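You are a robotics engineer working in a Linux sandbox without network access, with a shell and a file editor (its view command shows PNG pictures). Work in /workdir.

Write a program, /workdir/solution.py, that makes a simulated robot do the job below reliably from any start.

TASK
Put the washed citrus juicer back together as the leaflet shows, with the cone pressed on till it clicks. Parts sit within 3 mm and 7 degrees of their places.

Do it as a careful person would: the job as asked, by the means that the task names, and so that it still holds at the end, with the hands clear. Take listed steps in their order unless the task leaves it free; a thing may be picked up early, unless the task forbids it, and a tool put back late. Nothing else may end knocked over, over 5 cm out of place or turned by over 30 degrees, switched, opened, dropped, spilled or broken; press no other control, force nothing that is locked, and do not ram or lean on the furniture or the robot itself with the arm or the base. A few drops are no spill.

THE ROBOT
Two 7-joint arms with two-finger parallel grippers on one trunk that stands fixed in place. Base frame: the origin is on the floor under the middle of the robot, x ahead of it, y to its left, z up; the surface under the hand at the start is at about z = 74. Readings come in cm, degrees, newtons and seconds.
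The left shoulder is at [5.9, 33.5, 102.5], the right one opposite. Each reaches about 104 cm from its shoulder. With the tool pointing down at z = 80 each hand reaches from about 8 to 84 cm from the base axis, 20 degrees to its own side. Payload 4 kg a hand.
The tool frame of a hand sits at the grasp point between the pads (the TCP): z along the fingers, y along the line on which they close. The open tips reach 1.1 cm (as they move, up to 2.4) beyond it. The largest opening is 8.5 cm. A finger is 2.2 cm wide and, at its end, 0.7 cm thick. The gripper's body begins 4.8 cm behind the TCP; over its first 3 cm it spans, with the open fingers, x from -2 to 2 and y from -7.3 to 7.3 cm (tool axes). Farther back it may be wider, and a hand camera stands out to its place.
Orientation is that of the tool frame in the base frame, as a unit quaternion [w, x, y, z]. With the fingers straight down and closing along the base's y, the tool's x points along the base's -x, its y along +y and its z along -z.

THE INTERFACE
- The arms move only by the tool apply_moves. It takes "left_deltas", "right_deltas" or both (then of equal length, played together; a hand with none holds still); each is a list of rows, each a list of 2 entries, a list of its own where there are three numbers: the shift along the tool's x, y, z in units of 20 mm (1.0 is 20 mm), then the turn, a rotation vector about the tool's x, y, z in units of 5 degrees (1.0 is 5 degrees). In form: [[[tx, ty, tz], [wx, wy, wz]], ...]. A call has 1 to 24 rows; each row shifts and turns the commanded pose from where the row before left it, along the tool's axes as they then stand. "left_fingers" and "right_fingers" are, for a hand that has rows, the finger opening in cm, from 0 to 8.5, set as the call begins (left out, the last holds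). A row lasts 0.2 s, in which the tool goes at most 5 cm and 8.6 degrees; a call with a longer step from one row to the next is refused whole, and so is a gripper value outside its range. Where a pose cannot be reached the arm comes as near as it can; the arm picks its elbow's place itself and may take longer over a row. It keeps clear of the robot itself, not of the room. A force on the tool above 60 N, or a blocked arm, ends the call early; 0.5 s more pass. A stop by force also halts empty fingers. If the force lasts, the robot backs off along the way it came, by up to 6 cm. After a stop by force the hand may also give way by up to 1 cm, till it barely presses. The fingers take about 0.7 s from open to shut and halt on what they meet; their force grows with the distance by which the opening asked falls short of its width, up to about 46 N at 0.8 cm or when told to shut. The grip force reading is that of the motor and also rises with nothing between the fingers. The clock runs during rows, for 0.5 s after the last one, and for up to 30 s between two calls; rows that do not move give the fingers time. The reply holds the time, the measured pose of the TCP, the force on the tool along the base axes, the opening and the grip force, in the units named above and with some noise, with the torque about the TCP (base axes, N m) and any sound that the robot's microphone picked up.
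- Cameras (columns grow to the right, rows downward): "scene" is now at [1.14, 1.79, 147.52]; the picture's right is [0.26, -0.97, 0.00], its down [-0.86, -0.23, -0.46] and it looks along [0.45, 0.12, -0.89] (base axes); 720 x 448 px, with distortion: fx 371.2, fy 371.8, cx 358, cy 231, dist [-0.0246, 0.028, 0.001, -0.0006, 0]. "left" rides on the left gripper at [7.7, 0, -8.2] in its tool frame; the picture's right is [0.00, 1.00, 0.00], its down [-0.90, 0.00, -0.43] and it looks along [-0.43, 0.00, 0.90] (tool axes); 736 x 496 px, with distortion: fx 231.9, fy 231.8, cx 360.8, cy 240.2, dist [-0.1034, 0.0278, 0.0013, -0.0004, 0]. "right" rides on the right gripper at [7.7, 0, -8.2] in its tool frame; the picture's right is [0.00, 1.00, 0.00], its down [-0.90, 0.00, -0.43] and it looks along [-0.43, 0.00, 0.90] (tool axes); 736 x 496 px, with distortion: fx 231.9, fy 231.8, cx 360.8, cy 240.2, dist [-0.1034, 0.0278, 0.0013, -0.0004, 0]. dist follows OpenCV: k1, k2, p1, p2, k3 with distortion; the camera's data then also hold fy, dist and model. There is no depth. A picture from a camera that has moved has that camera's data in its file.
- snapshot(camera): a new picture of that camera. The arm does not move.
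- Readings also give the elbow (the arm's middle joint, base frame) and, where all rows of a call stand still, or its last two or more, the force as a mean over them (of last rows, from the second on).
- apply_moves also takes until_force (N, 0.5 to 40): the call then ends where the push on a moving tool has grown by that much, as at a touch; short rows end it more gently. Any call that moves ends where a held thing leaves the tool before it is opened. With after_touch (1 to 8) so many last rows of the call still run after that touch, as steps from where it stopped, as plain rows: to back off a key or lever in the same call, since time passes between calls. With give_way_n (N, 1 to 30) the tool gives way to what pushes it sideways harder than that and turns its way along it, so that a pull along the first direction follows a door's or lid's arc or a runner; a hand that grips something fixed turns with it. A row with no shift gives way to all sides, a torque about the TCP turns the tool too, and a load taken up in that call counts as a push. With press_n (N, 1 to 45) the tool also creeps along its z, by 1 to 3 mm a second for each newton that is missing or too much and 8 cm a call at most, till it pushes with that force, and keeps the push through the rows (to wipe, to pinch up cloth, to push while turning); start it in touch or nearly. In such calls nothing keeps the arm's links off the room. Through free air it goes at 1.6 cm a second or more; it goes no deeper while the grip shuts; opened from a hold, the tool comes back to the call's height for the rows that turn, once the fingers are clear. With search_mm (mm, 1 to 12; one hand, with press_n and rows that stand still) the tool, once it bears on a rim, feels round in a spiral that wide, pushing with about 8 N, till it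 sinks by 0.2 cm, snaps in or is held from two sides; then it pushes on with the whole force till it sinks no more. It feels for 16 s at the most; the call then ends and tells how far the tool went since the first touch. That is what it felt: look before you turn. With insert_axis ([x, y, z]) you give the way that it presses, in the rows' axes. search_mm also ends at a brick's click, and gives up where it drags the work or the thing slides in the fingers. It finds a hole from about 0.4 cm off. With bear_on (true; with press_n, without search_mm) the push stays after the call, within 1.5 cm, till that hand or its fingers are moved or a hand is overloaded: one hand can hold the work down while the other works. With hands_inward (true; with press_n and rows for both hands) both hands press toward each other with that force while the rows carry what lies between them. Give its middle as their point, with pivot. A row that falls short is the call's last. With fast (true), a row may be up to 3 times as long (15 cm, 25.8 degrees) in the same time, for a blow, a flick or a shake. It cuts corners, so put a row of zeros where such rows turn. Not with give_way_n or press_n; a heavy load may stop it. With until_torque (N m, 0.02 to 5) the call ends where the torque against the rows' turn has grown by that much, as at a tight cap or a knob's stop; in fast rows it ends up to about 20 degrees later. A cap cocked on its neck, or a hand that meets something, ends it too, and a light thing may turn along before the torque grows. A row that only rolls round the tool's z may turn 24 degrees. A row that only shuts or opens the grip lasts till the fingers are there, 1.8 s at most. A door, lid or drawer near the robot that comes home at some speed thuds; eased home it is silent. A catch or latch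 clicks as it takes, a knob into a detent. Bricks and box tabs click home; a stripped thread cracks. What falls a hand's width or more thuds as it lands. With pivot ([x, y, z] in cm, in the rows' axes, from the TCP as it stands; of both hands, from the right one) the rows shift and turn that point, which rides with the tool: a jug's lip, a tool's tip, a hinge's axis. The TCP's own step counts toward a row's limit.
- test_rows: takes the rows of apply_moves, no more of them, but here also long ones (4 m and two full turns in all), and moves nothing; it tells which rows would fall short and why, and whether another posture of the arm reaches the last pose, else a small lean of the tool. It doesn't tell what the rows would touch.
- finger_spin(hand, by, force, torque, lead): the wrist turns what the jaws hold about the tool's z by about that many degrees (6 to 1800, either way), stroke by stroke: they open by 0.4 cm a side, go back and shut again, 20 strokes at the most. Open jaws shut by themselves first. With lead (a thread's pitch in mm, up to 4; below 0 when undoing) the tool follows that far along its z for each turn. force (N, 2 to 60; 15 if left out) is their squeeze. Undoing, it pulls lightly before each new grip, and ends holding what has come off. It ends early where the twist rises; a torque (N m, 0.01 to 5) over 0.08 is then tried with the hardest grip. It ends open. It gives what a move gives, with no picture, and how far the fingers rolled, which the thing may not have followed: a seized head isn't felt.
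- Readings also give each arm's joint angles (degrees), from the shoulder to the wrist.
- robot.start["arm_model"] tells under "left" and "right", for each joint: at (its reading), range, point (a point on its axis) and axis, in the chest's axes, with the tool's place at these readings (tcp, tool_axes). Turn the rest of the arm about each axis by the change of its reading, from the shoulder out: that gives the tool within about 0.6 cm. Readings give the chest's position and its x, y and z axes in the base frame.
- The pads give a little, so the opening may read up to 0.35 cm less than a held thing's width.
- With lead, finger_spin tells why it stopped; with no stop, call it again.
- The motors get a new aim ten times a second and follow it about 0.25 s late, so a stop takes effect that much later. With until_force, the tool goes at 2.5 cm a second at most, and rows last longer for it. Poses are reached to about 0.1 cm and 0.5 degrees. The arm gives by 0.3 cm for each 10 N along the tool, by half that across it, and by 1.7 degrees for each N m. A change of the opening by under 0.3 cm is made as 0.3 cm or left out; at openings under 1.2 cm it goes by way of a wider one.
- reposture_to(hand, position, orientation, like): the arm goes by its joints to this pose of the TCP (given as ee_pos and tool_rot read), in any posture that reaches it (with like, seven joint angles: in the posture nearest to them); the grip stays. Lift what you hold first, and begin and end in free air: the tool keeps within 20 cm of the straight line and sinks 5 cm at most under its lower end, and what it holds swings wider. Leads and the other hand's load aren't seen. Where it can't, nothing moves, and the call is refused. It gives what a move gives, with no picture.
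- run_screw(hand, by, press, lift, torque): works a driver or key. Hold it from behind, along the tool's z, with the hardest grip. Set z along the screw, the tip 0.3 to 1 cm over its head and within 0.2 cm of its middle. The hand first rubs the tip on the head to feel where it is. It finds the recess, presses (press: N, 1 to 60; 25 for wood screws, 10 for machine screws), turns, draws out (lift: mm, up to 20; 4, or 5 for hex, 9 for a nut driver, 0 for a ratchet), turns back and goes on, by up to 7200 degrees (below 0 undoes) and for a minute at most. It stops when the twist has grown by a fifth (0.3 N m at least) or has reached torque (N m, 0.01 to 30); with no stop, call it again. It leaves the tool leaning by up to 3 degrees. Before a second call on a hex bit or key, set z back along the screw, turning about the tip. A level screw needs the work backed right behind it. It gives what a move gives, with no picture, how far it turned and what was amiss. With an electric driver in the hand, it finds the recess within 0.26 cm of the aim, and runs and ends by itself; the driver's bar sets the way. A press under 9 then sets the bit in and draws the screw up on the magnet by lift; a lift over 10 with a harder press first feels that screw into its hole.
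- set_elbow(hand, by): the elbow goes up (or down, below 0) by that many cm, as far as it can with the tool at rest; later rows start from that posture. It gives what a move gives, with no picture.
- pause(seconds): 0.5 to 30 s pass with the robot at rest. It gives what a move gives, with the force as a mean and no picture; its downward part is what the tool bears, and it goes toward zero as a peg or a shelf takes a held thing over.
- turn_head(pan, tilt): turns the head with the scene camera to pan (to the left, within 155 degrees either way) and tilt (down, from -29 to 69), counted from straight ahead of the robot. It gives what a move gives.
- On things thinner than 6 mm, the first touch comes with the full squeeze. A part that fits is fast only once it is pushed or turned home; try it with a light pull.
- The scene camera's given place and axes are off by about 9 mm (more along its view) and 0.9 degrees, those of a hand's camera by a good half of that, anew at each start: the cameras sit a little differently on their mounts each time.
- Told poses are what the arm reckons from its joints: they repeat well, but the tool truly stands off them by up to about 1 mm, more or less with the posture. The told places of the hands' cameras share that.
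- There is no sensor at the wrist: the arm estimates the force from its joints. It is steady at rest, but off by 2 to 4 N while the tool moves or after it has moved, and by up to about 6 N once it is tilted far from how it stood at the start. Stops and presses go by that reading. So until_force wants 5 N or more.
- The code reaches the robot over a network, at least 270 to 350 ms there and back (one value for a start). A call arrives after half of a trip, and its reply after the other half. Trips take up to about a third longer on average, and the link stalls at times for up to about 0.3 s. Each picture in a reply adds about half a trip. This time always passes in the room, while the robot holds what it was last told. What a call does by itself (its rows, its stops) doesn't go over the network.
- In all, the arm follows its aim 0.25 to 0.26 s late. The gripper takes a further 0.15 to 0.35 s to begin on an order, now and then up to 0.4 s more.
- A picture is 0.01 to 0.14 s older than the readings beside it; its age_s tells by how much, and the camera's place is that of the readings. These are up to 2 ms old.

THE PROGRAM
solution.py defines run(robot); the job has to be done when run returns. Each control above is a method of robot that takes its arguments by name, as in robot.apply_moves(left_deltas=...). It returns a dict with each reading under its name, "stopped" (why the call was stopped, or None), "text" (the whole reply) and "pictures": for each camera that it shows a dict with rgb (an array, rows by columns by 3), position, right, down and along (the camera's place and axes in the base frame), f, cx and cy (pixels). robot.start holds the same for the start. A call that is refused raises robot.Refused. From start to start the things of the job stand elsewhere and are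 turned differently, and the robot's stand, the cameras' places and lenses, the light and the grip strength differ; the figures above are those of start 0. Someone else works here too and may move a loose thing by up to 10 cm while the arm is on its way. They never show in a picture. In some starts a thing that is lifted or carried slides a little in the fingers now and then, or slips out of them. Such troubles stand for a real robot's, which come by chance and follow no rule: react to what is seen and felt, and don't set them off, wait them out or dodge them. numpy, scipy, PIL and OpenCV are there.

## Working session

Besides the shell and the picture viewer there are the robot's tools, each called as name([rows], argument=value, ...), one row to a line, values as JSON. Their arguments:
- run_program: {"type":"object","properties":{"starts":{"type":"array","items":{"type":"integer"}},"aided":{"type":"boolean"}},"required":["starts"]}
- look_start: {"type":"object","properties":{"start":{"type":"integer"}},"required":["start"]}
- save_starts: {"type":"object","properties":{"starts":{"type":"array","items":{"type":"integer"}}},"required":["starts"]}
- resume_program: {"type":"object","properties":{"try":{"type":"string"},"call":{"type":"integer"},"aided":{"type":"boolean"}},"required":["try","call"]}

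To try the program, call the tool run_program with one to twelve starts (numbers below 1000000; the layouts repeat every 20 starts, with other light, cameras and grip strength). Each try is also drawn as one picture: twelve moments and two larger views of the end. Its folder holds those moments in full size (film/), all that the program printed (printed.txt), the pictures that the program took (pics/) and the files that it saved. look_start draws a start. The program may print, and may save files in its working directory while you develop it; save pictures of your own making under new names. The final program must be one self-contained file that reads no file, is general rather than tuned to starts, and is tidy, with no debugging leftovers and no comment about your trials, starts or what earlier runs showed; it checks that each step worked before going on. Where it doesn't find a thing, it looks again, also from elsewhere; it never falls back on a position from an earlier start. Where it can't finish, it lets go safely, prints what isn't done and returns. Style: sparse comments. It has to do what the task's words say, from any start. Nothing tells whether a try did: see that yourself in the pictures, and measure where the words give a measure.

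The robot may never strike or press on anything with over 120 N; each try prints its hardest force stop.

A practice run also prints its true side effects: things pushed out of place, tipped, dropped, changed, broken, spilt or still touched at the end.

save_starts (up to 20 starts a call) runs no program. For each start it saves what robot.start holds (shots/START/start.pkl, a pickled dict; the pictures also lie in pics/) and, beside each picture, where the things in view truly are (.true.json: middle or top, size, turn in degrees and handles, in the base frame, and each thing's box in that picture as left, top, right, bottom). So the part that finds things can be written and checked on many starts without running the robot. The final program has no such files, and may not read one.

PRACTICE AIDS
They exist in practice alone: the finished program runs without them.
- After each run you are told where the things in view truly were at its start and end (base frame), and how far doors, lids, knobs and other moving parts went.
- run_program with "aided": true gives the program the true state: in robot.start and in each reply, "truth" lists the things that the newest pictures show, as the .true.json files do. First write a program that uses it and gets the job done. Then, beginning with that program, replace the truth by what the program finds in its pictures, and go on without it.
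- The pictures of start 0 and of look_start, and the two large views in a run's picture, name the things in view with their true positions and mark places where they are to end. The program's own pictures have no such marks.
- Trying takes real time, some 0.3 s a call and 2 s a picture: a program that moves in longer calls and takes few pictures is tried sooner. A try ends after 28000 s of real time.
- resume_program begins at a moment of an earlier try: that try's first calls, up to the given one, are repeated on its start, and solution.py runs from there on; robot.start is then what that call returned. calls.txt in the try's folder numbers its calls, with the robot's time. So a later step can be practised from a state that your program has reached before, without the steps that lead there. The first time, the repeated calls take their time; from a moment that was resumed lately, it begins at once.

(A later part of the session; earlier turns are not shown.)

```bash
cd /workdir; ls work work/src; wc -l work/src/*; cat work/build.py; cat work/ed.py
```

```text
work:
a.png
b.png
build.py
c.png
c1.py
c2.py
c3.py
cal0.npy
col.py
col2.py
crop.py
dev.py
devwrap.py
e1.py
e2.py
e3.py
e4.py
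e5.py
e6.py
e7.py
e8.py
e9.py
ed.py
geo.py
joints.py
lg.sh
lib0.py
lib1.py
lib2.py
m0.png
m1.png
m2.png
m3.png
m4.png
mont.py
o.png
res.py
show.py
src
src_v1
src_v2
summ.py
t1.py
t2.py
t20.py
t21.py
t22.py
t23.py
t24.py
t25.py
t26.py
t27.py
t28.py
t29.py
t3.py
t30.py
t31.py
t32.py
t33.py
t34.py
t4.py
t5.py
t6.py
t7.py
t8.py
tl.py
u1.py
u2.py
u3.py
u4.py
u5.py
x1.py
x2.py
x3.py
x4.py

work/src:
a_geo.py
b_view.py
c_fit.py
d_parts.py
e_arm.py
f_bench.py
h_job.py
  105 work/src/a_geo.py
   90 work/src/b_view.py
   92 work/src/c_fit.py
  204 work/src/d_parts.py
  176 work/src/e_arm.py
  105 work/src/f_bench.py
  448 work/src/h_job.py
 1220 total
import glob,sys
s=''.join(open(f).read() for f in sorted(glob.glob('/workdir/work/src/*.py')))
if sys.argv[1:]==['final']: s=''.join(l for l in s.splitlines(True) if not l.rstrip().endswith('#DEV'))
else: s+=open('/workdir/work/devwrap.py').read()+''.join(open(f).read() for f in sys.argv[1:])
compile(s,'s','exec'); open('/workdir/solution.py','w').write(s); print(len(s.splitlines()),'lines')
S='/workdir/work/src/'
def sub(f,a,b):
    import glob
    f=glob.glob(S+f+'*')[0]; s=open(f).read(); assert s.count(a)==1,(f,a,s.count(a)); open(f,'w').write(s.replace(a,b))
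```

```bash
cd /workdir/work/src; cat a_geo.py b_view.py c_fit.py
```

```text
"""Assembles the citrus juicer with the left arm. Units: cm, degrees, newtons."""
from contextlib import suppress
from dataclasses import dataclass
from functools import cache, cached_property
from itertools import product

import cv2
import numpy as np
from scipy.ndimage import gaussian_filter1d, label, map_coordinates
from scipy.optimize import least_squares
from scipy.spatial import ConvexHull
from scipy.spatial.transform import Rotation

TABLE = 74.0
UP = np.array([0.0, 0.0, 1.0])
DOWN = np.diag([-1.0, 1.0, -1.0])


# ---------------------------------------------------------------- geometry

def turn(vector):
    return Rotation.from_rotvec(np.asarray(vector, float), degrees=True).as_matrix()


def turn_vector(matrix):
    return Rotation.from_matrix(matrix).as_rotvec(degrees=True)


def pointing(yaw, lean=0.0):
    """Fingers down, hand camera looking along yaw; the wrist leans that way too."""
    return turn(yaw * UP) @ turn([0, lean, 0]) @ DOWN


def heading(v):
    return np.degrees(np.arctan2(v[1], v[0]))


def level(yaw):
    return np.array([np.cos(np.radians(yaw)), np.sin(np.radians(yaw)), 0.0])


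def wrap(angle):
    return (angle + 180) % 360 - 180


def length(v):
    return np.linalg.norm(v, axis=-1)


class Pose:
    def __init__(self, p=(0, 0, 0), R=None):
        self.p = np.array(p, float)
        self.R = np.eye(3) if R is None else R

    def __call__(self, points):
        return np.asarray(points, float) @ self.R.T + self.p

    def __matmul__(self, other):
        return Pose(self(other.p), self.R @ other.R)

    def inverse(self):
        return Pose(-self.R.T @ self.p, self.R.T)

    def shifted(self, by):
        return Pose(self.p + by, self.R)

    def turned(self, vector, about):
        R = turn(vector)
        return Pose(about + R @ (self.p - about), R @ self.R)

    @property
    def axis(self):
        return self.R[:, 2]

    @property
    def tilt(self):
        return np.degrees(np.arccos(np.clip(self.R[2, 2], -1, 1)))


def angle_between(a, b):
    return np.degrees(np.arccos(np.clip((np.sum(a.R * b.R) - 1) / 2, -1, 1)))


def rings(*profile, n=72):
    a = np.arange(n) * 2 * np.pi / n
    return np.vstack([np.c_[r * np.cos(a), r * np.sin(a), np.full(n, h)] for r, h in profile])


def rod(radius, *ends):
    ball = rings(*[(np.cos(a), np.sin(a)) for a in np.linspace(-1.35, 1.35, 7)], n=16)
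    return np.vstack([radius * ball + (x, 0, h) for x, h in ends])


def finger_reach(opening):
    return 2.4 - 1.3 * (opening / 8.5) ** 2.3


def finger_blocks(opening):
    """Corner points of convex blocks that cover the gripper, in the tool frame."""
    y, z = opening / 2, finger_reach(opening)
    sides = [(1.1, [(y, z), (y + 0.7, z), (y, z - 4), (y + 1.3, z - 4)]),
             (1.9, [(y, z - 4.6), (y + 2.5, z - 4.5), (0, -9), (6, -9)]),
             (1.9, [(0, -6.3), (3.7, -6.3), (0, -9), (3.7, -9)])]
    return [np.array([(x, s * b, c) for x in (-half, half) for b, c in corners])
            for s in (-1, 1) for half, corners in sides]


# ---------------------------------------------------------------- pictures

LENS = Pose([7.7, 0, -8.2], turn([0, -25.5, 0]) @ turn([0, 0, 90]))


class Camera:
    """What is learnt about a camera: its colour balance and how it sits on its mount."""

    def __init__(self, picture):
        self.mount = np.zeros(6)
        self.slack = 0.8
        self.grey = np.ones(3)
        view = View(picture, self)
        x, y = np.mgrid[28:58, -25:42]
        uv = view.project(np.c_[x.ravel(), y.ravel(), np.full(x.size, TABLE)])
        column, row = uv[view.sees(uv)].astype(int).T
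        self.grey = np.median(view.rgb[row, column], axis=0)


class View:
    def __init__(self, picture, camera, tcp=None, opening=0.0):
        self.camera = camera
        self.rgb = (np.asarray(picture["rgb"]) / camera.grey).astype(np.float32)
        axes = np.array([picture[k] for k in ("right", "down", "along")], float).T
        self.told = Pose(picture["position"], Rotation.from_matrix(axes).as_matrix())
        self.focal = np.array([picture["f"], picture.get("fy", picture["f"])])
        self.centre = np.array([picture["cx"], picture["cy"]])
        self.dist = np.array(picture.get("dist", [0] * 5), float)
        self.hidden = np.zeros(self.rgb.shape[:2], np.uint8)
        if tcp is not None:
            self.hand = Pose(tcp, self.told.R @ LENS.R.T)
            self.told = self.hand @ LENS
            for block in finger_blocks(opening):
                self.hide(self.hand(block))

    def pose(self, mount=None):
        mount = self.camera.mount if mount is None else mount
        return self.told @ Pose(mount[:3], turn(mount[3:]))

    def project(self, points, mount=None):
        q = self.pose(mount).inverse()(points)
        depth = np.maximum(q[..., 2], 0.2 * length(q))
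        x, y = q[..., 0] / depth, q[..., 1] / depth
        k1, k2, p1, p2, k3 = self.dist
        r2 = x * x + y * y
        g = 1 + r2 * (k1 + r2 * (k2 + r2 * k3))
        return self.centre + self.focal * np.stack([x * g + 2 * p1 * x * y + p2 * (r2 + 2 * x * x),
                                                    y * g + 2 * p2 * x * y + p1 * (r2 + 2 * y * y)], -1)

    def hide(self, points):
        hull = cv2.convexHull(np.round(self.project(points)).astype(np.int32))
        cv2.fillConvexPoly(self.hidden, hull, 1)
        cv2.polylines(self.hidden, [hull], True, 1, 5)

    def sees(self, uv):
        size = np.array(self.hidden.shape[::-1])
        inside = np.all((uv > 3) & (uv < size - 4), axis=-1)
        at = np.clip(np.round(uv), 0, size - 1).astype(int)
        return inside & (self.hidden[at[..., 1], at[..., 0]] == 0)

    # Channels whose steps mark the parts' edges.
    @cached_property
    def light(self):
        return self.rgb.mean(axis=2)

    @cached_property
    def dark(self):
        return -np.sqrt(self.light)

    @cached_property
    def red(self):
        return self.rgb[..., 0] - self.rgb[..., 2]

    @cached_property
    def either(self):
        return np.array([2 * self.red, self.light])

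    @cached_property
    def glint(self):
        return 3 * self.light

    @cached_property
    def shade(self):
        return -self.glint

    @cached_property
    def gap(self):
        return -self.red


# ---------------------------------------------------------------- fitting outlines

def outline(view, pose, points, count=100):
    """Points along the silhouette of a convex piece, with their pixels and outward normals."""
    uv = view.project(pose(points))
    hull = cv2.convexHull(uv.astype(np.float32), returnPoints=False).ravel()
    after = np.roll(hull, -1)
    sides = uv[after] - uv[hull]
    ends = np.cumsum(length(sides))
    along = np.linspace(0, ends[-1], int(np.clip(ends[-1] / 2.5, 12, count)), endpoint=False)
    k = np.searchsorted(ends, along, side="right")
    back = ((ends[k] - along) / length(sides[k]))[:, None]
    normals = sides[k][:, ::-1] * (1, -1) / length(sides[k])[:, None]
    samples = points[hull[k]] * back + points[after[k]] * (1 - back)
    return samples, view.project(pose(samples)), normals, uv[hull].astype(np.float32)


def nearest_steps(image, uv, normals, reach):
    """Distance along each normal to where the image falls most steeply, and whether it does.
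    In an image of several layers a change either way counts."""
    t = np.arange(-reach - 1.5, reach + 1.6, 0.5)
    line = uv[:, None] + t[:, None] * normals[:, None]
    across = normals[:, None, ::-1] * (1, -1)
    values = [sum(map_coordinates(layer, (line + s * across).T[::-1], order=1, mode="nearest").T
                  for s in (-1, 0, 1)) / 3 for layer in image.reshape(-1, *image.shape[-2:])]
    fall = -2 * gaussian_filter1d(values, 1.2, axis=2, order=1, mode="nearest")
    fall = fall[0] if len(fall) == 1 else np.linalg.norm(fall, axis=0)
    a, b, c = fall[:, :-2], fall[:, 1:-1], fall[:, 2:]
    peaks = b * ((b > a) & (b >= c)) * np.exp(-0.5 * (t[1:-1] / reach) ** 2)
    k = (np.arange(len(uv)), peaks.argmax(axis=1))
    bend = np.minimum(a[k] - 2 * b[k] + c[k], -1e-9)
    return t[1:-1][k[1]] + np.clip(0.25 * (a[k] - c[k]) / bend, -0.5, 0.5), (peaks[k] > 0) & (b[k] > 0.03)


def match_edges(view, pieces, pose, reach, floor):
    """Pairs the part's visible outline points with edges in the picture."""
    lines = [outline(view, pose, points) for _, points in pieces]
    found = [(np.zeros((0, 3)), np.zeros((0, 2)), np.zeros((0, 2)), np.zeros(0, bool), np.zeros(0, str))]
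    for (channel, _), (samples, uv, normals, hull) in zip(pieces, lines):
        keep = view.sees(uv) & (pose(samples)[:, 2] > floor)
        for (other, _), (*_, cover) in zip(pieces, lines):
            if other == channel in ("dark", "red") and cover is not hull:
                keep &= [cv2.pointPolygonTest(cover, tuple(q), True) < -0.5 for q in uv]
        if keep.any():
            offset, real = nearest_steps(getattr(view, channel), uv[keep], normals[keep], reach)
            edges = uv[keep] + offset[:, None] * normals[keep]
            found.append((samples[keep], edges, normals[keep], real, np.full(len(real), channel)))
    return [np.concatenate(column) for column in zip(*found)]


def share_found(hits, channels):
    """The share of the outline that lies on edges; no channel outweighs the others by its length."""
    _, index, counts = np.unique(channels, return_inverse=True, return_counts=True)
    weights = np.minimum(30 / counts, 1)[index]
    return hits @ weights / max(weights.sum(), 25)


def fit(pieces, pose, views, spread, reach=(6, 3, 1.5), frame=None, floor=0.0, calibrate=False):
    """Moves a pose onto the edges seen in the views. spread is its prior spread (shift, turn)
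    in the axes and about the origin of frame. Returns it with each view's share of edge found."""
    frame = frame or Pose(pose.p)
    spread = np.r_[spread, [0.6] * 6 if calibrate else []]
    free = np.flatnonzero(spread)
    mount = views[0].camera.mount

    def unpack(x):
        full = np.zeros(len(spread))
        full[free] = x * spread[free]
        moved = pose.turned(frame.R @ full[3:6], frame.p).shifted(frame.R @ full[:3])
        return moved, full[6:] if calibrate else None

    def errors(moved, trial):
        return [((view.project(moved(samples), trial) - edges) * normals).sum(axis=1)
                for view, (samples, edges, normals, *_) in zip(views, matches)]

    def residuals(x):
        e = np.concatenate([e[m[3]] for e, m in zip(errors(*unpack(x)), matches)]) / (0.25 * width)
        return np.r_[0.5 * np.sign(e) * np.sqrt(np.log1p(e * e)), x]

    x = np.zeros(len(free))
    if calibrate:
        x[-6:] = mount / spread[-6:]
    for width in reach:
        matches = [match_edges(view, pieces, unpack(x)[0], width, floor) for view in views]
        if len(free):
            x = least_squares(residuals, x, method="lm", max_nfev=15 * len(free), ftol=1e-4).x
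        if calibrate:
            mount[:] = unpack(x)[1]
    shares = [share_found(m[3] & (abs(e) < 0.8), m[4]) for e, m in zip(errors(*unpack(x)), matches)]
    return unpack(x)[0], shares
```

```bash
cd /workdir/work/src; cat d_parts.py e_arm.py
```

```text
# ---------------------------------------------------------------- the parts

@dataclass
class Part:
    radius: float
    height: float
    proof: float            # the share of its outline that has to be found to trust a pose
    seat: float = 0.0       # its underside above the table, when in place
    pinch: float = 0.0      # how high up the pads take it
    offset: float = 0.0     # how far from its axis
    depth: float = 0.0      # how far beyond the TCP
    lowest: float = 0.0     # how far down the finger tips may go
    width: float = 0.0      # the opening when it is held
    opening: float = 0.0    # the opening to come down with
    lean: int = 0           # how far the hand may lean from its axis
    peek: float = 0.0       # how far aside it is held for the camera to see the stack


PARTS = {
    "base": Part(7.2, 7.8, 0.5),
    "spindle": Part(0.9, 8.8, 0.4, 6.2, 4.1, 0.0, 0.9, 1.8, 1.67, 4.0, 90, 2.0),
    "jug": Part(7.0, 6.8, 0.28, 6.2, 4.4, 0.0, 1.2, 0.7, 3.04, 4.6, 20, 7.0),
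    "strainer": Part(7.05, 3.0, 0.5, 12.0, 2.3, 6.85, 1.75, 1.65, 0.4, 2.5, 0, 7.0),
    "cone": Part(2.85, 5.2, 0.5, 12.8, 1.2, 0.0, 1.2, 0.25, 5.58, 7.3, 70, 4.0),
    "cover": Part(6.6, 7.7, 0.42, 13.4, 6.9, 0.0, 1.2, 5.9, 2.38, 5.0, 30, 7.0),
}

# A part's frame stands at the middle of its underside; the jug's x points along its handle.
SHAPES = {
    "base": [("light", rings((7.0, 7.0), (7.14, 4.05))), ("dark", rings((1.11, 7.8), (1.11, 6.3), n=24))],
    "spindle": [("dark", rings((0.37, 0.06), (0.54, 0.25), (0.55, 1.8), n=24)),
                ("dark", rings((0.8, 1.8), (0.8, 6.5), n=24)),
                ("dark", rings((0.53, 6.5), (0.53, 8.47), (0.38, 8.8), n=24))],
    "jug": [("glint", rings((6.82, 6.8))), ("shade", rings((6.52, 6.8))), ("glint", rings((6.13, 0.45))),
            ("glint", rings((1.54, 5.58), n=24)), ("shade", rings((1.23, 5.58), n=24)),
            ("red", rod(0.59, (7.2, 5.9), (9.3, 5.85))), ("red", rod(0.59, (9.9, 5.2), (9.9, 2.4))),
            ("red", rod(0.59, (7.2, 1.65), (9.35, 1.8)))],
    "strainer": [("red", rings((7.03, 3.0), (6.96, 0.9), (5.75, 0))), ("gap", rings((1.01, 0.36), n=24))],
    "cone": [("either", rings((2.74, 0), (2.83, 0.4), (2.83, 1), (2.72, 2), (2.39, 3), (1.95, 3.8), (1.42, 4.5),
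                              (0.83, 5), (0.3, 5.2), n=36))],
    "cover": [("red", rings((1.16, 5.9), (1.16, 7.5), (1.06, 7.7), n=24)),
              ("glint", rings((6.4, 0), (6.6, 2), (6.5, 3.5), (5.95, 4.5), (5.06, 5.4)))],
}
HANDLE_AND_SPOUT = [(9.0, 0, 0), (-6.8, 0, 0)]

# What surrounds an upright part's axis: (colour, height, inner radius, outer radius, share wanted).
LOOKS = {
    "base": [("bright", 6.6, 3.0, 6.6, 0.95), ("dull", 7.4, 0, 0.7, 0.9), ("dull", 7.0, 8.5, 10, 0.4)],
    "spindle": [("wood", 1.6, 1.5, 2.7, 0.8), ("grey", 1.6, 4.8, 5.8, 0.95)],
    "jug": [("rim", 6.8, 6.5, 6.85, 0.8), ("orange", 4.5, 7.5, 11, 0.012), ("grey", 3.0, 0, 6.0, 0.7)],
    "strainer": [("orange", 2.4, 5.6, 6.8, 0.98), ("orange", 0.4, 3.0, 5.0, 0.3), ("other", 3.0, 7.6, 9.0, 0.95)],
    "cone": [("cream", 2.0, 0, 2.6, 0.98), ("grey", 2.0, 3.8, 4.8, 0.9)],
    "cover": [("peach", 7.0, 0, 1.1, 0.98), ("grey", 6.5, 2.3, 4.5, 0.98)],
}

# For finding a stray part: (colour, core points, their depth under its surface, most tilt, share of outline wanted).
CORES = {
    "spindle": ("black", np.outer([4.4, 0.4, 1.4, 2.4, 3.4, 5.4, 6.4, 7.4, 8.4], UP), 0.8, 180, 0.62),
    "jug": ("orange", np.array([(9.9, 0, 3.8), (9.7, 0, 5.4), (9.7, 0, 2.2), (8.5, 0, 5.9), (8.5, 0, 1.7),
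                                (7.3, 0, 5.9), (7.3, 0, 1.7)]), 0.6, 40, 0.42),
    "strainer": ("orange", rings((6.6, 1.8), n=20), 1.2, 60, 0.6),
    "cone": ("cream", np.vstack([2 * UP, 4 * UP, rings((1.8, 1), (1.4, 2.8), n=6)]), 1.0, 180, 0.7),
    "cover": ("peach", np.outer([6.8, 6.3, 7.3], UP), 1.1, 35, 0.42),
}


@cache
def body(name):
    return np.vstack([points[::3] for _, points in SHAPES[name]])


def middle(name):
    return PARTS[name].height / 2 * UP


def colour_mask(rgb, colour):
    r, g, b = np.moveaxis(rgb, -1, 0)
    warm, light, yellow = (r - b) / (r + 0.15), rgb.mean(axis=-1), g / (r + 1e-3)
    if colour == "rim":
        return np.clip((light - cv2.GaussianBlur(light, (0, 0), 1.5)) / 0.02, -1, 1) * (warm < 0.3)
    if colour == "black":
        return (light < 0.6 * cv2.morphologyEx(light, cv2.MORPH_CLOSE, np.ones((25, 25)))) & (warm < 0.2)
    orange = (warm > 0.48) & (yellow > 0.33) & (yellow < 0.66)
    bright = (light > 1.15) & (warm > 0.04) & (warm < 0.4)
    return {"orange": orange, "other": ~orange, "bright": bright, "dull": ~bright,
            "peach": (warm > 0.28) & (yellow > 0.33) & (yellow < 0.8),
            "wood": (warm > 0.28) & (yellow > 0.66) & (yellow < 0.88),
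            "cream": (warm > 0.11) & (warm < 0.36) & (yellow > 0.84) & (light > 0.55),
            "grey": (warm < 0.11) & (light > 0.35) & (light < 1.9)}[colour]


def candidates(name, view, z):
    """Places where an upright part with its underside at z may stand, with scores, the best first."""
    cell = 0.25
    x, y = np.mgrid[12:80:cell, -42:66:cell]
    smooth = cv2.GaussianBlur(view.rgb, (0, 0), 0.7)
    score = np.ones(x.shape)
    for colour, height, inner, outer, wanted in LOOKS[name]:
        uv = view.project(np.stack([x, y, np.full(x.shape, z + height)], -1)).astype(np.float32)
        seen = view.sees(uv).astype(np.float32)
        mask = colour_mask(cv2.remap(smooth, uv, None, cv2.INTER_LINEAR), colour) * seen
        n = int(outer / cell)
        radius = cell * np.hypot(*np.mgrid[-n:n + 1, -n:n + 1])
        ring = ((radius >= inner) & (radius <= outer)).astype(np.float32)
        hits, area = (cv2.filter2D(m, -1, ring / ring.sum(), borderType=cv2.BORDER_CONSTANT) for m in (mask, seen))
        share = hits / np.maximum(area, 0.6) / wanted
        score *= np.clip(share, 0, 1) * (1 + 0.01 * np.clip(share, 0, 2))
    found = []
    while len(found) < 4 and score.max() > 0.3:
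        k = np.unravel_index(score.argmax(), score.shape)
        found.append((score[k], np.array([x[k], y[k], z])))
        score[np.hypot(x - x[k], y - y[k]) < 4] = 0
    return found


def handle_heading(view, place):
    angles = np.arange(0, 360, 3)
    handle = np.vstack([points[::6] for _, points in SHAPES["jug"][-3:]]) * (1, 0.5, 1)
    uv = view.project(np.array([Pose(place, turn(a * UP))(handle) for a in angles])).astype(np.float32)
    hits = colour_mask(cv2.remap(view.rgb, uv, None, cv2.INTER_LINEAR), "orange")
    return angles[hits.mean(axis=1).argmax()]


def sightings(name, view, z, known=None):
    """Upright poses of a part whose colours and outline both match the view, the best first."""
    found = []
    slack = view.camera.slack
    starts = [(score, place, False) for score, place in candidates(name, view, z)]
    for score, place, rough in starts + ([(0.4, np.r_[known.p[:2], z], True)] if known else []):
        pose = Pose(place, turn(UP * handle_heading(view, place)) if name == "jug" else None)
        pixels = view.focal[0] / length(place - view.pose().p)
        reach = [2 * pixels] * rough + [pixels, 0.5 * pixels, 2.5, 1.5]
        pose, (share,) = fit(SHAPES[name], pose, [view], [1, 1, slack, slack, slack, 5 * (name == "jug")], reach,
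                             floor=hidden_below(name, pose))
        if score * share > 0.2:
            found.append((score * share, Pose([*pose.p[:2], z], turn(UP * heading(pose.R[:, 0])))))
    return sorted(found, key=lambda f: -f[0])


def lumps(name, views, place):
    """Rough poses of any tilt that put a part's coloured core where the views agree on that colour."""
    colour, core, thickness, tilt, _ = CORES[name]
    cell, corner = 0.4, np.array([place[0] - 22, place[1] - 22, TABLE])
    grid = corner + cell * np.moveaxis(np.indices((110, 110, 56)), 0, -1)
    votes = np.zeros(grid.shape[:3])
    for view in views:
        uv = view.project(grid)
        seen = view.sees(uv)
        column, row = np.round(uv[seen]).astype(int).T
        votes[seen] += np.where(colour_mask(view.rgb, colour)[row, column], 1, -1)
    solid = np.pad(votes >= 2, 1)
    labels = label(solid)[0][solid]
    if not len(labels):
        return []

    def filled(points):
        index = np.clip(np.round((points - corner) / cell).astype(int) + 1, 0, np.array(solid.shape) - 1)
        return solid[index[..., 0], index[..., 1], index[..., 2]].mean(axis=-1)

    rng = np.random.default_rng(0)
    shell = core[rng.integers(len(core), size=200)] + Rotation.random(200, rng).apply((thickness + 1) * UP)
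    shell = shell[length(shell[:, None] - core).min(axis=1) > thickness + 0.7][:40]
    turns = Rotation.random(20000, rng).as_matrix()
    turns = turns[turns[:, 2, 2] > np.cos(np.radians(tilt))][:800]
    sizes = np.bincount(labels)[labels]
    chance = np.minimum(sizes, 60) / sizes
    rough = []
    for anchor in rng.choice(corner + cell * (np.argwhere(solid) - 1), 500, p=chance / chance.sum()):
        places = anchor - turns @ core[0]
        inside, outside = (filled(places[:, None] + points @ turns.mT) for points in (core, shell))
        score = inside * (1 - outside)
        rough.append((score.max(), Pose(places[score.argmax()], turns[score.argmax()])))
    found = []
    for _, pose in sorted(rough, key=lambda r: -r[0]):
        if len(found) < 16 and pose(body(name))[:, 2].min() > TABLE - 1.5 and not any(alike(pose, f) for f in found):
            found.append(pose)
    return found


def alike(a, b):
    return length(a.p - b.p) < 1.5 and a.axis @ b.axis > 0.97


def confirmed(name, views, starts):
    """The poses, fitted from these starts, whose outline shows in most of the views, the best first."""
    if name == "spindle":
        starts = starts + [pose.turned(180 * pose.R[:, 0], pose(middle(name))) for pose in starts]
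    found = []
    for start in starts:
        pose, shares = fit(SHAPES[name], start, views, [1, 1, 1, 10, 10, 10], (10, 6, 3, 1.5),
                           Pose(start(middle(name))), hidden_below(name, start))
        if pose.tilt < 140:
            sunk = max(TABLE - pose(body(name))[:, 2].min(), 0)
            found.append((np.mean(sorted(shares)[-3:]), pose.shifted(sunk * UP)))
    found.sort(key=lambda f: -f[0])
    note("   found", name, *[fmt(s) + err(name, p) for s, p in found[:3]])  #DEV
    return [pose for share, pose in found[:1] if share > CORES[name][-1]]


def hidden_below(name, pose):
    """A standing spindle has its foot out of sight."""
    return pose.p[2] + 1.7 if name == "spindle" and pose.tilt < 10 else 0.0


# ---------------------------------------------------------------- the arm

SHOULDER = np.array([5.9, 33.5, 102.5])
UPPER_ARM, FOREARM, WRIST = 42.0, 40.0, 31.0
REST = Pose([38, 26, 110], pointing(90))
PARKED = [36, -48, 110]
STILL = [[0.0, 0.0, 0.0], [0.0, 0.0, 0.0]]


class Missed(Exception):
    """A step went wrong and can be tried again."""


class Dropped(Missed):
    pass


class Stuck(Missed):
    def __init__(self, goal):
        super().__init__("the arm could not get there")
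        self.goal = goal


class Unfinished(Exception):
    pass


def posture(hand):
    """With the elbow up: the wrist's bearing and distance, its bend, and the hand's roll (0 to 360)."""
    wrist = hand.p - WRIST * hand.axis - SHOULDER
    distance, side = length(wrist), level(heading(wrist) + 90)
    droop = np.arccos(np.clip((distance ** 2 + FOREARM ** 2 - UPPER_ARM ** 2) / (2 * distance * FOREARM), -1, 1))
    forearm = turn(side * np.degrees(droop)) @ wrist / distance
    hinge = np.cross(forearm, hand.axis)
    hinge = (hinge * np.copysign(1, hinge @ side) + 0.1 * side) @ hand.R
    return heading(wrist), distance, np.degrees(np.arccos(forearm @ hand.axis)), (90 + heading(hinge) - 180) % 360


def strain(hand):
    """Grows as a pose nears the arm's limits; over 10 it is hardly reached."""
    _, distance, bend, roll = posture(hand)
    over = np.array([(36 - distance) / 2.5, (distance - 66) / 3.5, (bend - 90) / 7, (abs(roll - 180) - 125) / 15])
    return np.sum(np.maximum(over, 0) ** 2) + 0.3 * abs(roll - 180) / 180


def swing_twist(R):
    _, _, z, w = Rotation.from_matrix(R @ DOWN).as_quat()
    yaw = np.degrees(2 * np.arctan2(z, w))
    return turn_vector(R @ DOWN @ turn(-yaw * UP)), yaw


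def frames_between(start, end, count, spin=None):
    """Orientations that change the hand's lean and its spin about the vertical evenly."""
    (swing, yaw), (swing_to, yaw_to) = swing_twist(start), swing_twist(end)
    spin = wrap(yaw_to - yaw) if spin is None else spin
    return [turn(swing + f * (swing_to - swing)) @ pointing(yaw + f * spin) for f in np.linspace(0, 1, count + 1)]


class Arm:
    def __init__(self, robot, side):
        self.robot, self.side, self.state = robot, side, robot.start
        self.aim = self.pose
        self.holding = None
        self.sounds = ""

    def read(self, key):
        return self.state[f"{self.side}_{key}"]

    @property
    def pose(self):
        w, x, y, z = self.read("tool_rot")
        return Pose(self.read("ee_pos"), Rotation.from_quat([x, y, z, w]).as_matrix())

    def take(self, reply):
        self.state = reply
        self.sounds += str(reply.get("heard") or "")
        if reply["stopped"]:
            self.aim = self.pose
        if self.holding and self.read("opening") < 0.35 * self.holding:
            self.holding = None
            raise Dropped
        return reply["stopped"]

    def send(self, rows, fingers=None, **options):
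        options[self.side + "_deltas"] = rows
        if fingers is not None:
            options[self.side + "_fingers"] = float(fingers)
        return self.take(self.robot.apply_moves(**options))

    def set_fingers(self, opening):
        self.holding = None
        self.send([STILL], opening)

    def press(self, rows, **options):
        self.send(rows, insert_axis=(-self.pose.R[2]).tolist(), **options)
        self.aim = self.pose

    def rows_to(self, goal, step):
        """Rows from the aim to goal that turn the hand the way its last joint has room for."""
        (swing, yaw), (swing_to, yaw_to) = swing_twist(self.aim.R), swing_twist(goal.R)
        spin, shift = wrap(yaw_to - yaw), goal.p - self.aim.p
        if self.side == "left" and (abs(spin) > 15 or length(shift[:2]) > 8):
            bearing, _, _, roll = posture(goal)
            needed = bearing + roll - posture(self.aim)[0] - (180 - self.read("joint angles")[6])
            spin = needed + wrap(spin - needed)
        count = int(np.ceil(max(length(shift) / step, (abs(spin) + length(swing_to - swing)) / 8, 1)))
        frames = frames_between(self.aim.R, goal.R, count, spin)
        return [[(shift @ a / count / 2).tolist(), (turn_vector(a.T @ b) / 5).tolist()]
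                for a, b in zip(frames, frames[1:])]

    def move(self, goal, step=4.0, fingers=None, touch=None):
        """Goes to goal in a straight line. With touch (a force), tells whether it met something first."""
        options = {"until_force": touch} if touch else {}
        for _ in range(3):
            rows = self.rows_to(goal, step) + [STILL]
            self.aim, stop = goal, None
            while rows and not stop:
                stop, rows = self.send(rows[:24], fingers, **options), rows[24:]
            if not stop or "left the tool" not in stop:
                break
        if stop and touch and "force" in stop:
            return True
        miss = length(self.pose.p - goal.p) + 0.1 * angle_between(self.pose, goal)
        if miss > 0.4:
            self.aim = self.pose
        if miss > 1.2:
            note("short", goal.p, self.pose.p, miss, self.read("joint angles"), stop)  #DEV
            raise Stuck(goal)
        return False

    def lower(self, goal, point, heights):
        """Comes down to these heights over goal, each time trimming the hand's error at a point of the
        tool frame. Tells whether it met something."""
        self.move(goal.shifted((heights[0] + 0.45) * UP), step=1.5)
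        for height in heights:
            error = (self.aim(point) - self.pose(point)) * (1, 1, 0)
            self.aim = self.aim.shifted(-0.8 * error)
            if self.move(goal.shifted(height * UP), step=0.4, touch=7):
                return True
        return False

    def rise(self, z):
        if z > self.aim.p[2] + 0.05:
            self.move(Pose([*self.aim.p[:2], z], self.aim.R), step=2.0 if self.holding else 3.0)

    def straighten(self):
        """Takes up the elbow-up posture in free air, with the last joint in the middle of its range."""
        self.rise(106)
        bearing, _, bend, roll = posture(REST)
        x, y, z, w = Rotation.from_matrix(REST.R).as_quat()
        self.take(self.robot.reposture_to(hand=self.side, position=REST.p.tolist(), orientation=[w, x, y, z],
                                          like=[-bearing, 10, 0, 90, 0, bend, 180 - roll]))
        self.aim = self.pose


def hand_spheres(opening):
    """Centres and radii that cover the hand and wrist, in the tool frame; four tips, then two knuckles first."""
    y = opening / 2
    links = np.linspace((y + 1.7, -3.2 - 0.2 * y), (4.8 + 0.2 * y, -6.5 - 0.55 * y), 3)
    spheres = np.array([(x, s * (y + 0.35), finger_reach(opening) - 0.5, 0.5) for x in (-0.7, 0.7) for s in (-1, 1)]
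                       + [(0, s * side, z, 1.6) for side, z in links for s in (-1, 1)]
                       + [(8.3, 0, -9.5, 2.9), (5, 0, -12, 3), (0, 0, -9, 4.2), (0, 0, -14, 5),
                          (6.5, -3, -15.5, 2.4), (6.5, 3, -15.5, 2.4), (0, 0, -21, 6), (0, 0, -31, 7)])
    return spheres[:, :3], spheres[:, 3]


def grip_on(name, pose, twist, lean, along=0.0):
    """The hand's pose that pinches a part: turned about its axis, leaning from it and shifted along it."""
    part = PARTS[name]
    R = pointing(twist, lean)
    hand = Pose((part.pinch + along) * UP + part.offset * R[:, 1] - part.depth * R[:, 2], R)
    tips = [(x, 0, finger_reach(part.width)) for x in (-1.1, 1.1)]
    hand = pose @ hand.shifted(UP * max(0, part.lowest - hand(tips)[:, 2].min()))
    return hand.shifted(UP * max(0, pose(body(name))[:, 2].min() + 0.15 - hand(tips)[:, 2].min()))
```

```bash
cd /workdir/work/src; cat f_bench.py
```

```text
# ---------------------------------------------------------------- room on the table

class Bench:
    """Where the parts stand, and what room that leaves the hand."""

    def __init__(self):
        self.poses = {}
        self.stacked = ["base"]
        self.holder = None
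        self.patch = None
        self.failed = []

    def put(self, name, pose):
        if name in self.stacked and name in self.poses:
            shift = (pose.p - self.poses[name].p) * (1, 1, 0)
            self.poses.update({other: self.poses[other].shifted(shift) for other in self.stacked})
        else:
            self.poses[name] = pose

    def mark_patch(self):
        """Between the robot and the parts nothing tall stands; around that patch something may."""
        rims = [pose(rings((PARTS[name].radius, 0), n=12)) for name, pose in self.poses.items()]
        self.patch = ConvexHull(np.vstack(rims + [SHOULDER, SHOULDER * (1, 0, 1)])[:, :2]).equations

    def cylinders(self, without):
        """Upright cylinders (x, y, radius, top) that cover the things."""
        found = [[*self.holder[:2], 4.0, TABLE + 2]] if self.holder is not None else []
        for name, pose in self.poses.items():
            if name != without:
                top = pose(body(name))[:, 2].max()
                found.append([*pose.p[:2], PARTS[name].radius, top])
                if name == "jug":
                    found += [[*pose(point)[:2], 1.6, top] for point in HANDLE_AND_SPOUT]
        return np.array(found)

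    def top(self, without):
        return max((top for *_, top in self.cylinders(without)), default=TABLE + 10)

    def stack_top(self):
        return max(TABLE + PARTS[name].seat + PARTS[name].height for name in self.stacked)

    def effort(self, hand, opening, cylinders, fingers=True):
        """How hard a pose is for the arm, and how near it takes the hand to things."""
        centres, radii = hand_spheres(opening)
        centres = hand(centres)
        wide = length(centres[:, None, :2] - cylinders[:, :2]) - cylinders[:, 2]
        high = centres[:, 2:] - cylinders[:, 3]
        gaps = np.where((wide > 0) & (high > 0), np.hypot(wide, high), np.maximum(wide, high)) - radii[:, None]
        gaps = np.r_[gaps[0 if fingers else 6:].ravel(), (centres[:, 2] - radii - TABLE)[4:]]
        outside = (centres[:, :2] @ self.patch[:, :2].T + self.patch[:, 2]).max(axis=1) + radii
        outside -= 0.6 * np.maximum(centres[:, 2] - TABLE - 10, 0)
        outside[centres[:, 2] - radii > TABLE + 28] = 0
        return (strain(hand) + 4 * np.sum(np.maximum(1.2 - gaps, 0) ** 2)
                + 0.04 * np.sum(np.maximum(outside, 0) ** 2))

    def seat(self, name, yaw=0):
        return Pose([*self.poses["base"].p[:2], TABLE + PARTS[name].seat], turn(yaw * UP))

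    def handle_yaw(self):
        """The jug's handle points to the right, or as near to that as leaves the loose parts free."""
        def cost(yaw):
            gaps = [length((pose.p - point)[:2]) - PARTS[name].radius - 1.5
                    for point in self.seat("jug", yaw)(HANDLE_AND_SPOUT)
                    for name, pose in self.poses.items() if name != "jug" and name not in self.stacked]
            return abs(yaw + 90) / 30 + sum(max(1.5 - gap, 0) ** 2 * 4 for gap in gaps)
        return min(range(-200, -40, 5), key=cost)

    def plan_grip(self, name, now):
        """The easiest grip that also lets the part be placed, and the opening to come down with."""
        part, pose, cylinders = PARTS[name], self.poses[name], self.cylinders(name)
        seat = self.seat(name, self.handle_yaw() if name == "jug" else 0)
        lying = name == "spindle" and pose.tilt > 45
        opening = part.width + 1.0 if lying else part.opening
        options = []
        for lean, along in product(range(-min(part.lean, 20), part.lean + 1, 10), (0, -1.1, 1.9) if lying else (0,)):
            placing = {twist: self.effort(grip_on(name, seat, twist, lean, along), part.width, cylinders, False)
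                       for twist in range(0, 360, 10)}
            for twist in placing:
                grip = grip_on(name, pose, twist, lean, along)
                slant = 180 - grip.tilt
                if slant < 65:
                    tried = sum(np.exp(-(angle_between(grip, old) / 30) ** 2 - length((grip.p - old.p)[:2]) ** 2 / 2)
                                for old in self.failed)
                    cost = (self.effort(grip, opening, cylinders) + 0.001 * (lean ** 2 + slant ** 2)
                            + (placing[twist] if name == "jug" else min(placing.values())) + 0.1 * abs(along)
                            + 100 * grip.R[2, 1] ** 2 + 0.002 * angle_between(grip, now) + 3 * tried)
                    options.append((cost, grip))
        if not options:
            raise Unfinished(f"the {name} lies so that the hand cannot take it")
        cost, grip = min(options, key=lambda option: option[0])
        note("   plan", name, cost, posture(grip), "lean", 180 - grip.tilt)  #DEV
        return grip, opening

    def plan_yaw(self, name, held, now):
        """The turn of the held part on the stack that is easiest on the hand."""
        if name == "jug":
            return self.handle_yaw()
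        cylinders = self.cylinders(name)

        def cost(yaw):
            hand = self.seat(name, yaw) @ held.inverse()
            return self.effort(hand, PARTS[name].width, cylinders, fingers=False) + 0.002 * angle_between(hand, now)
        return min(range(0, 360, 10), key=cost)
```

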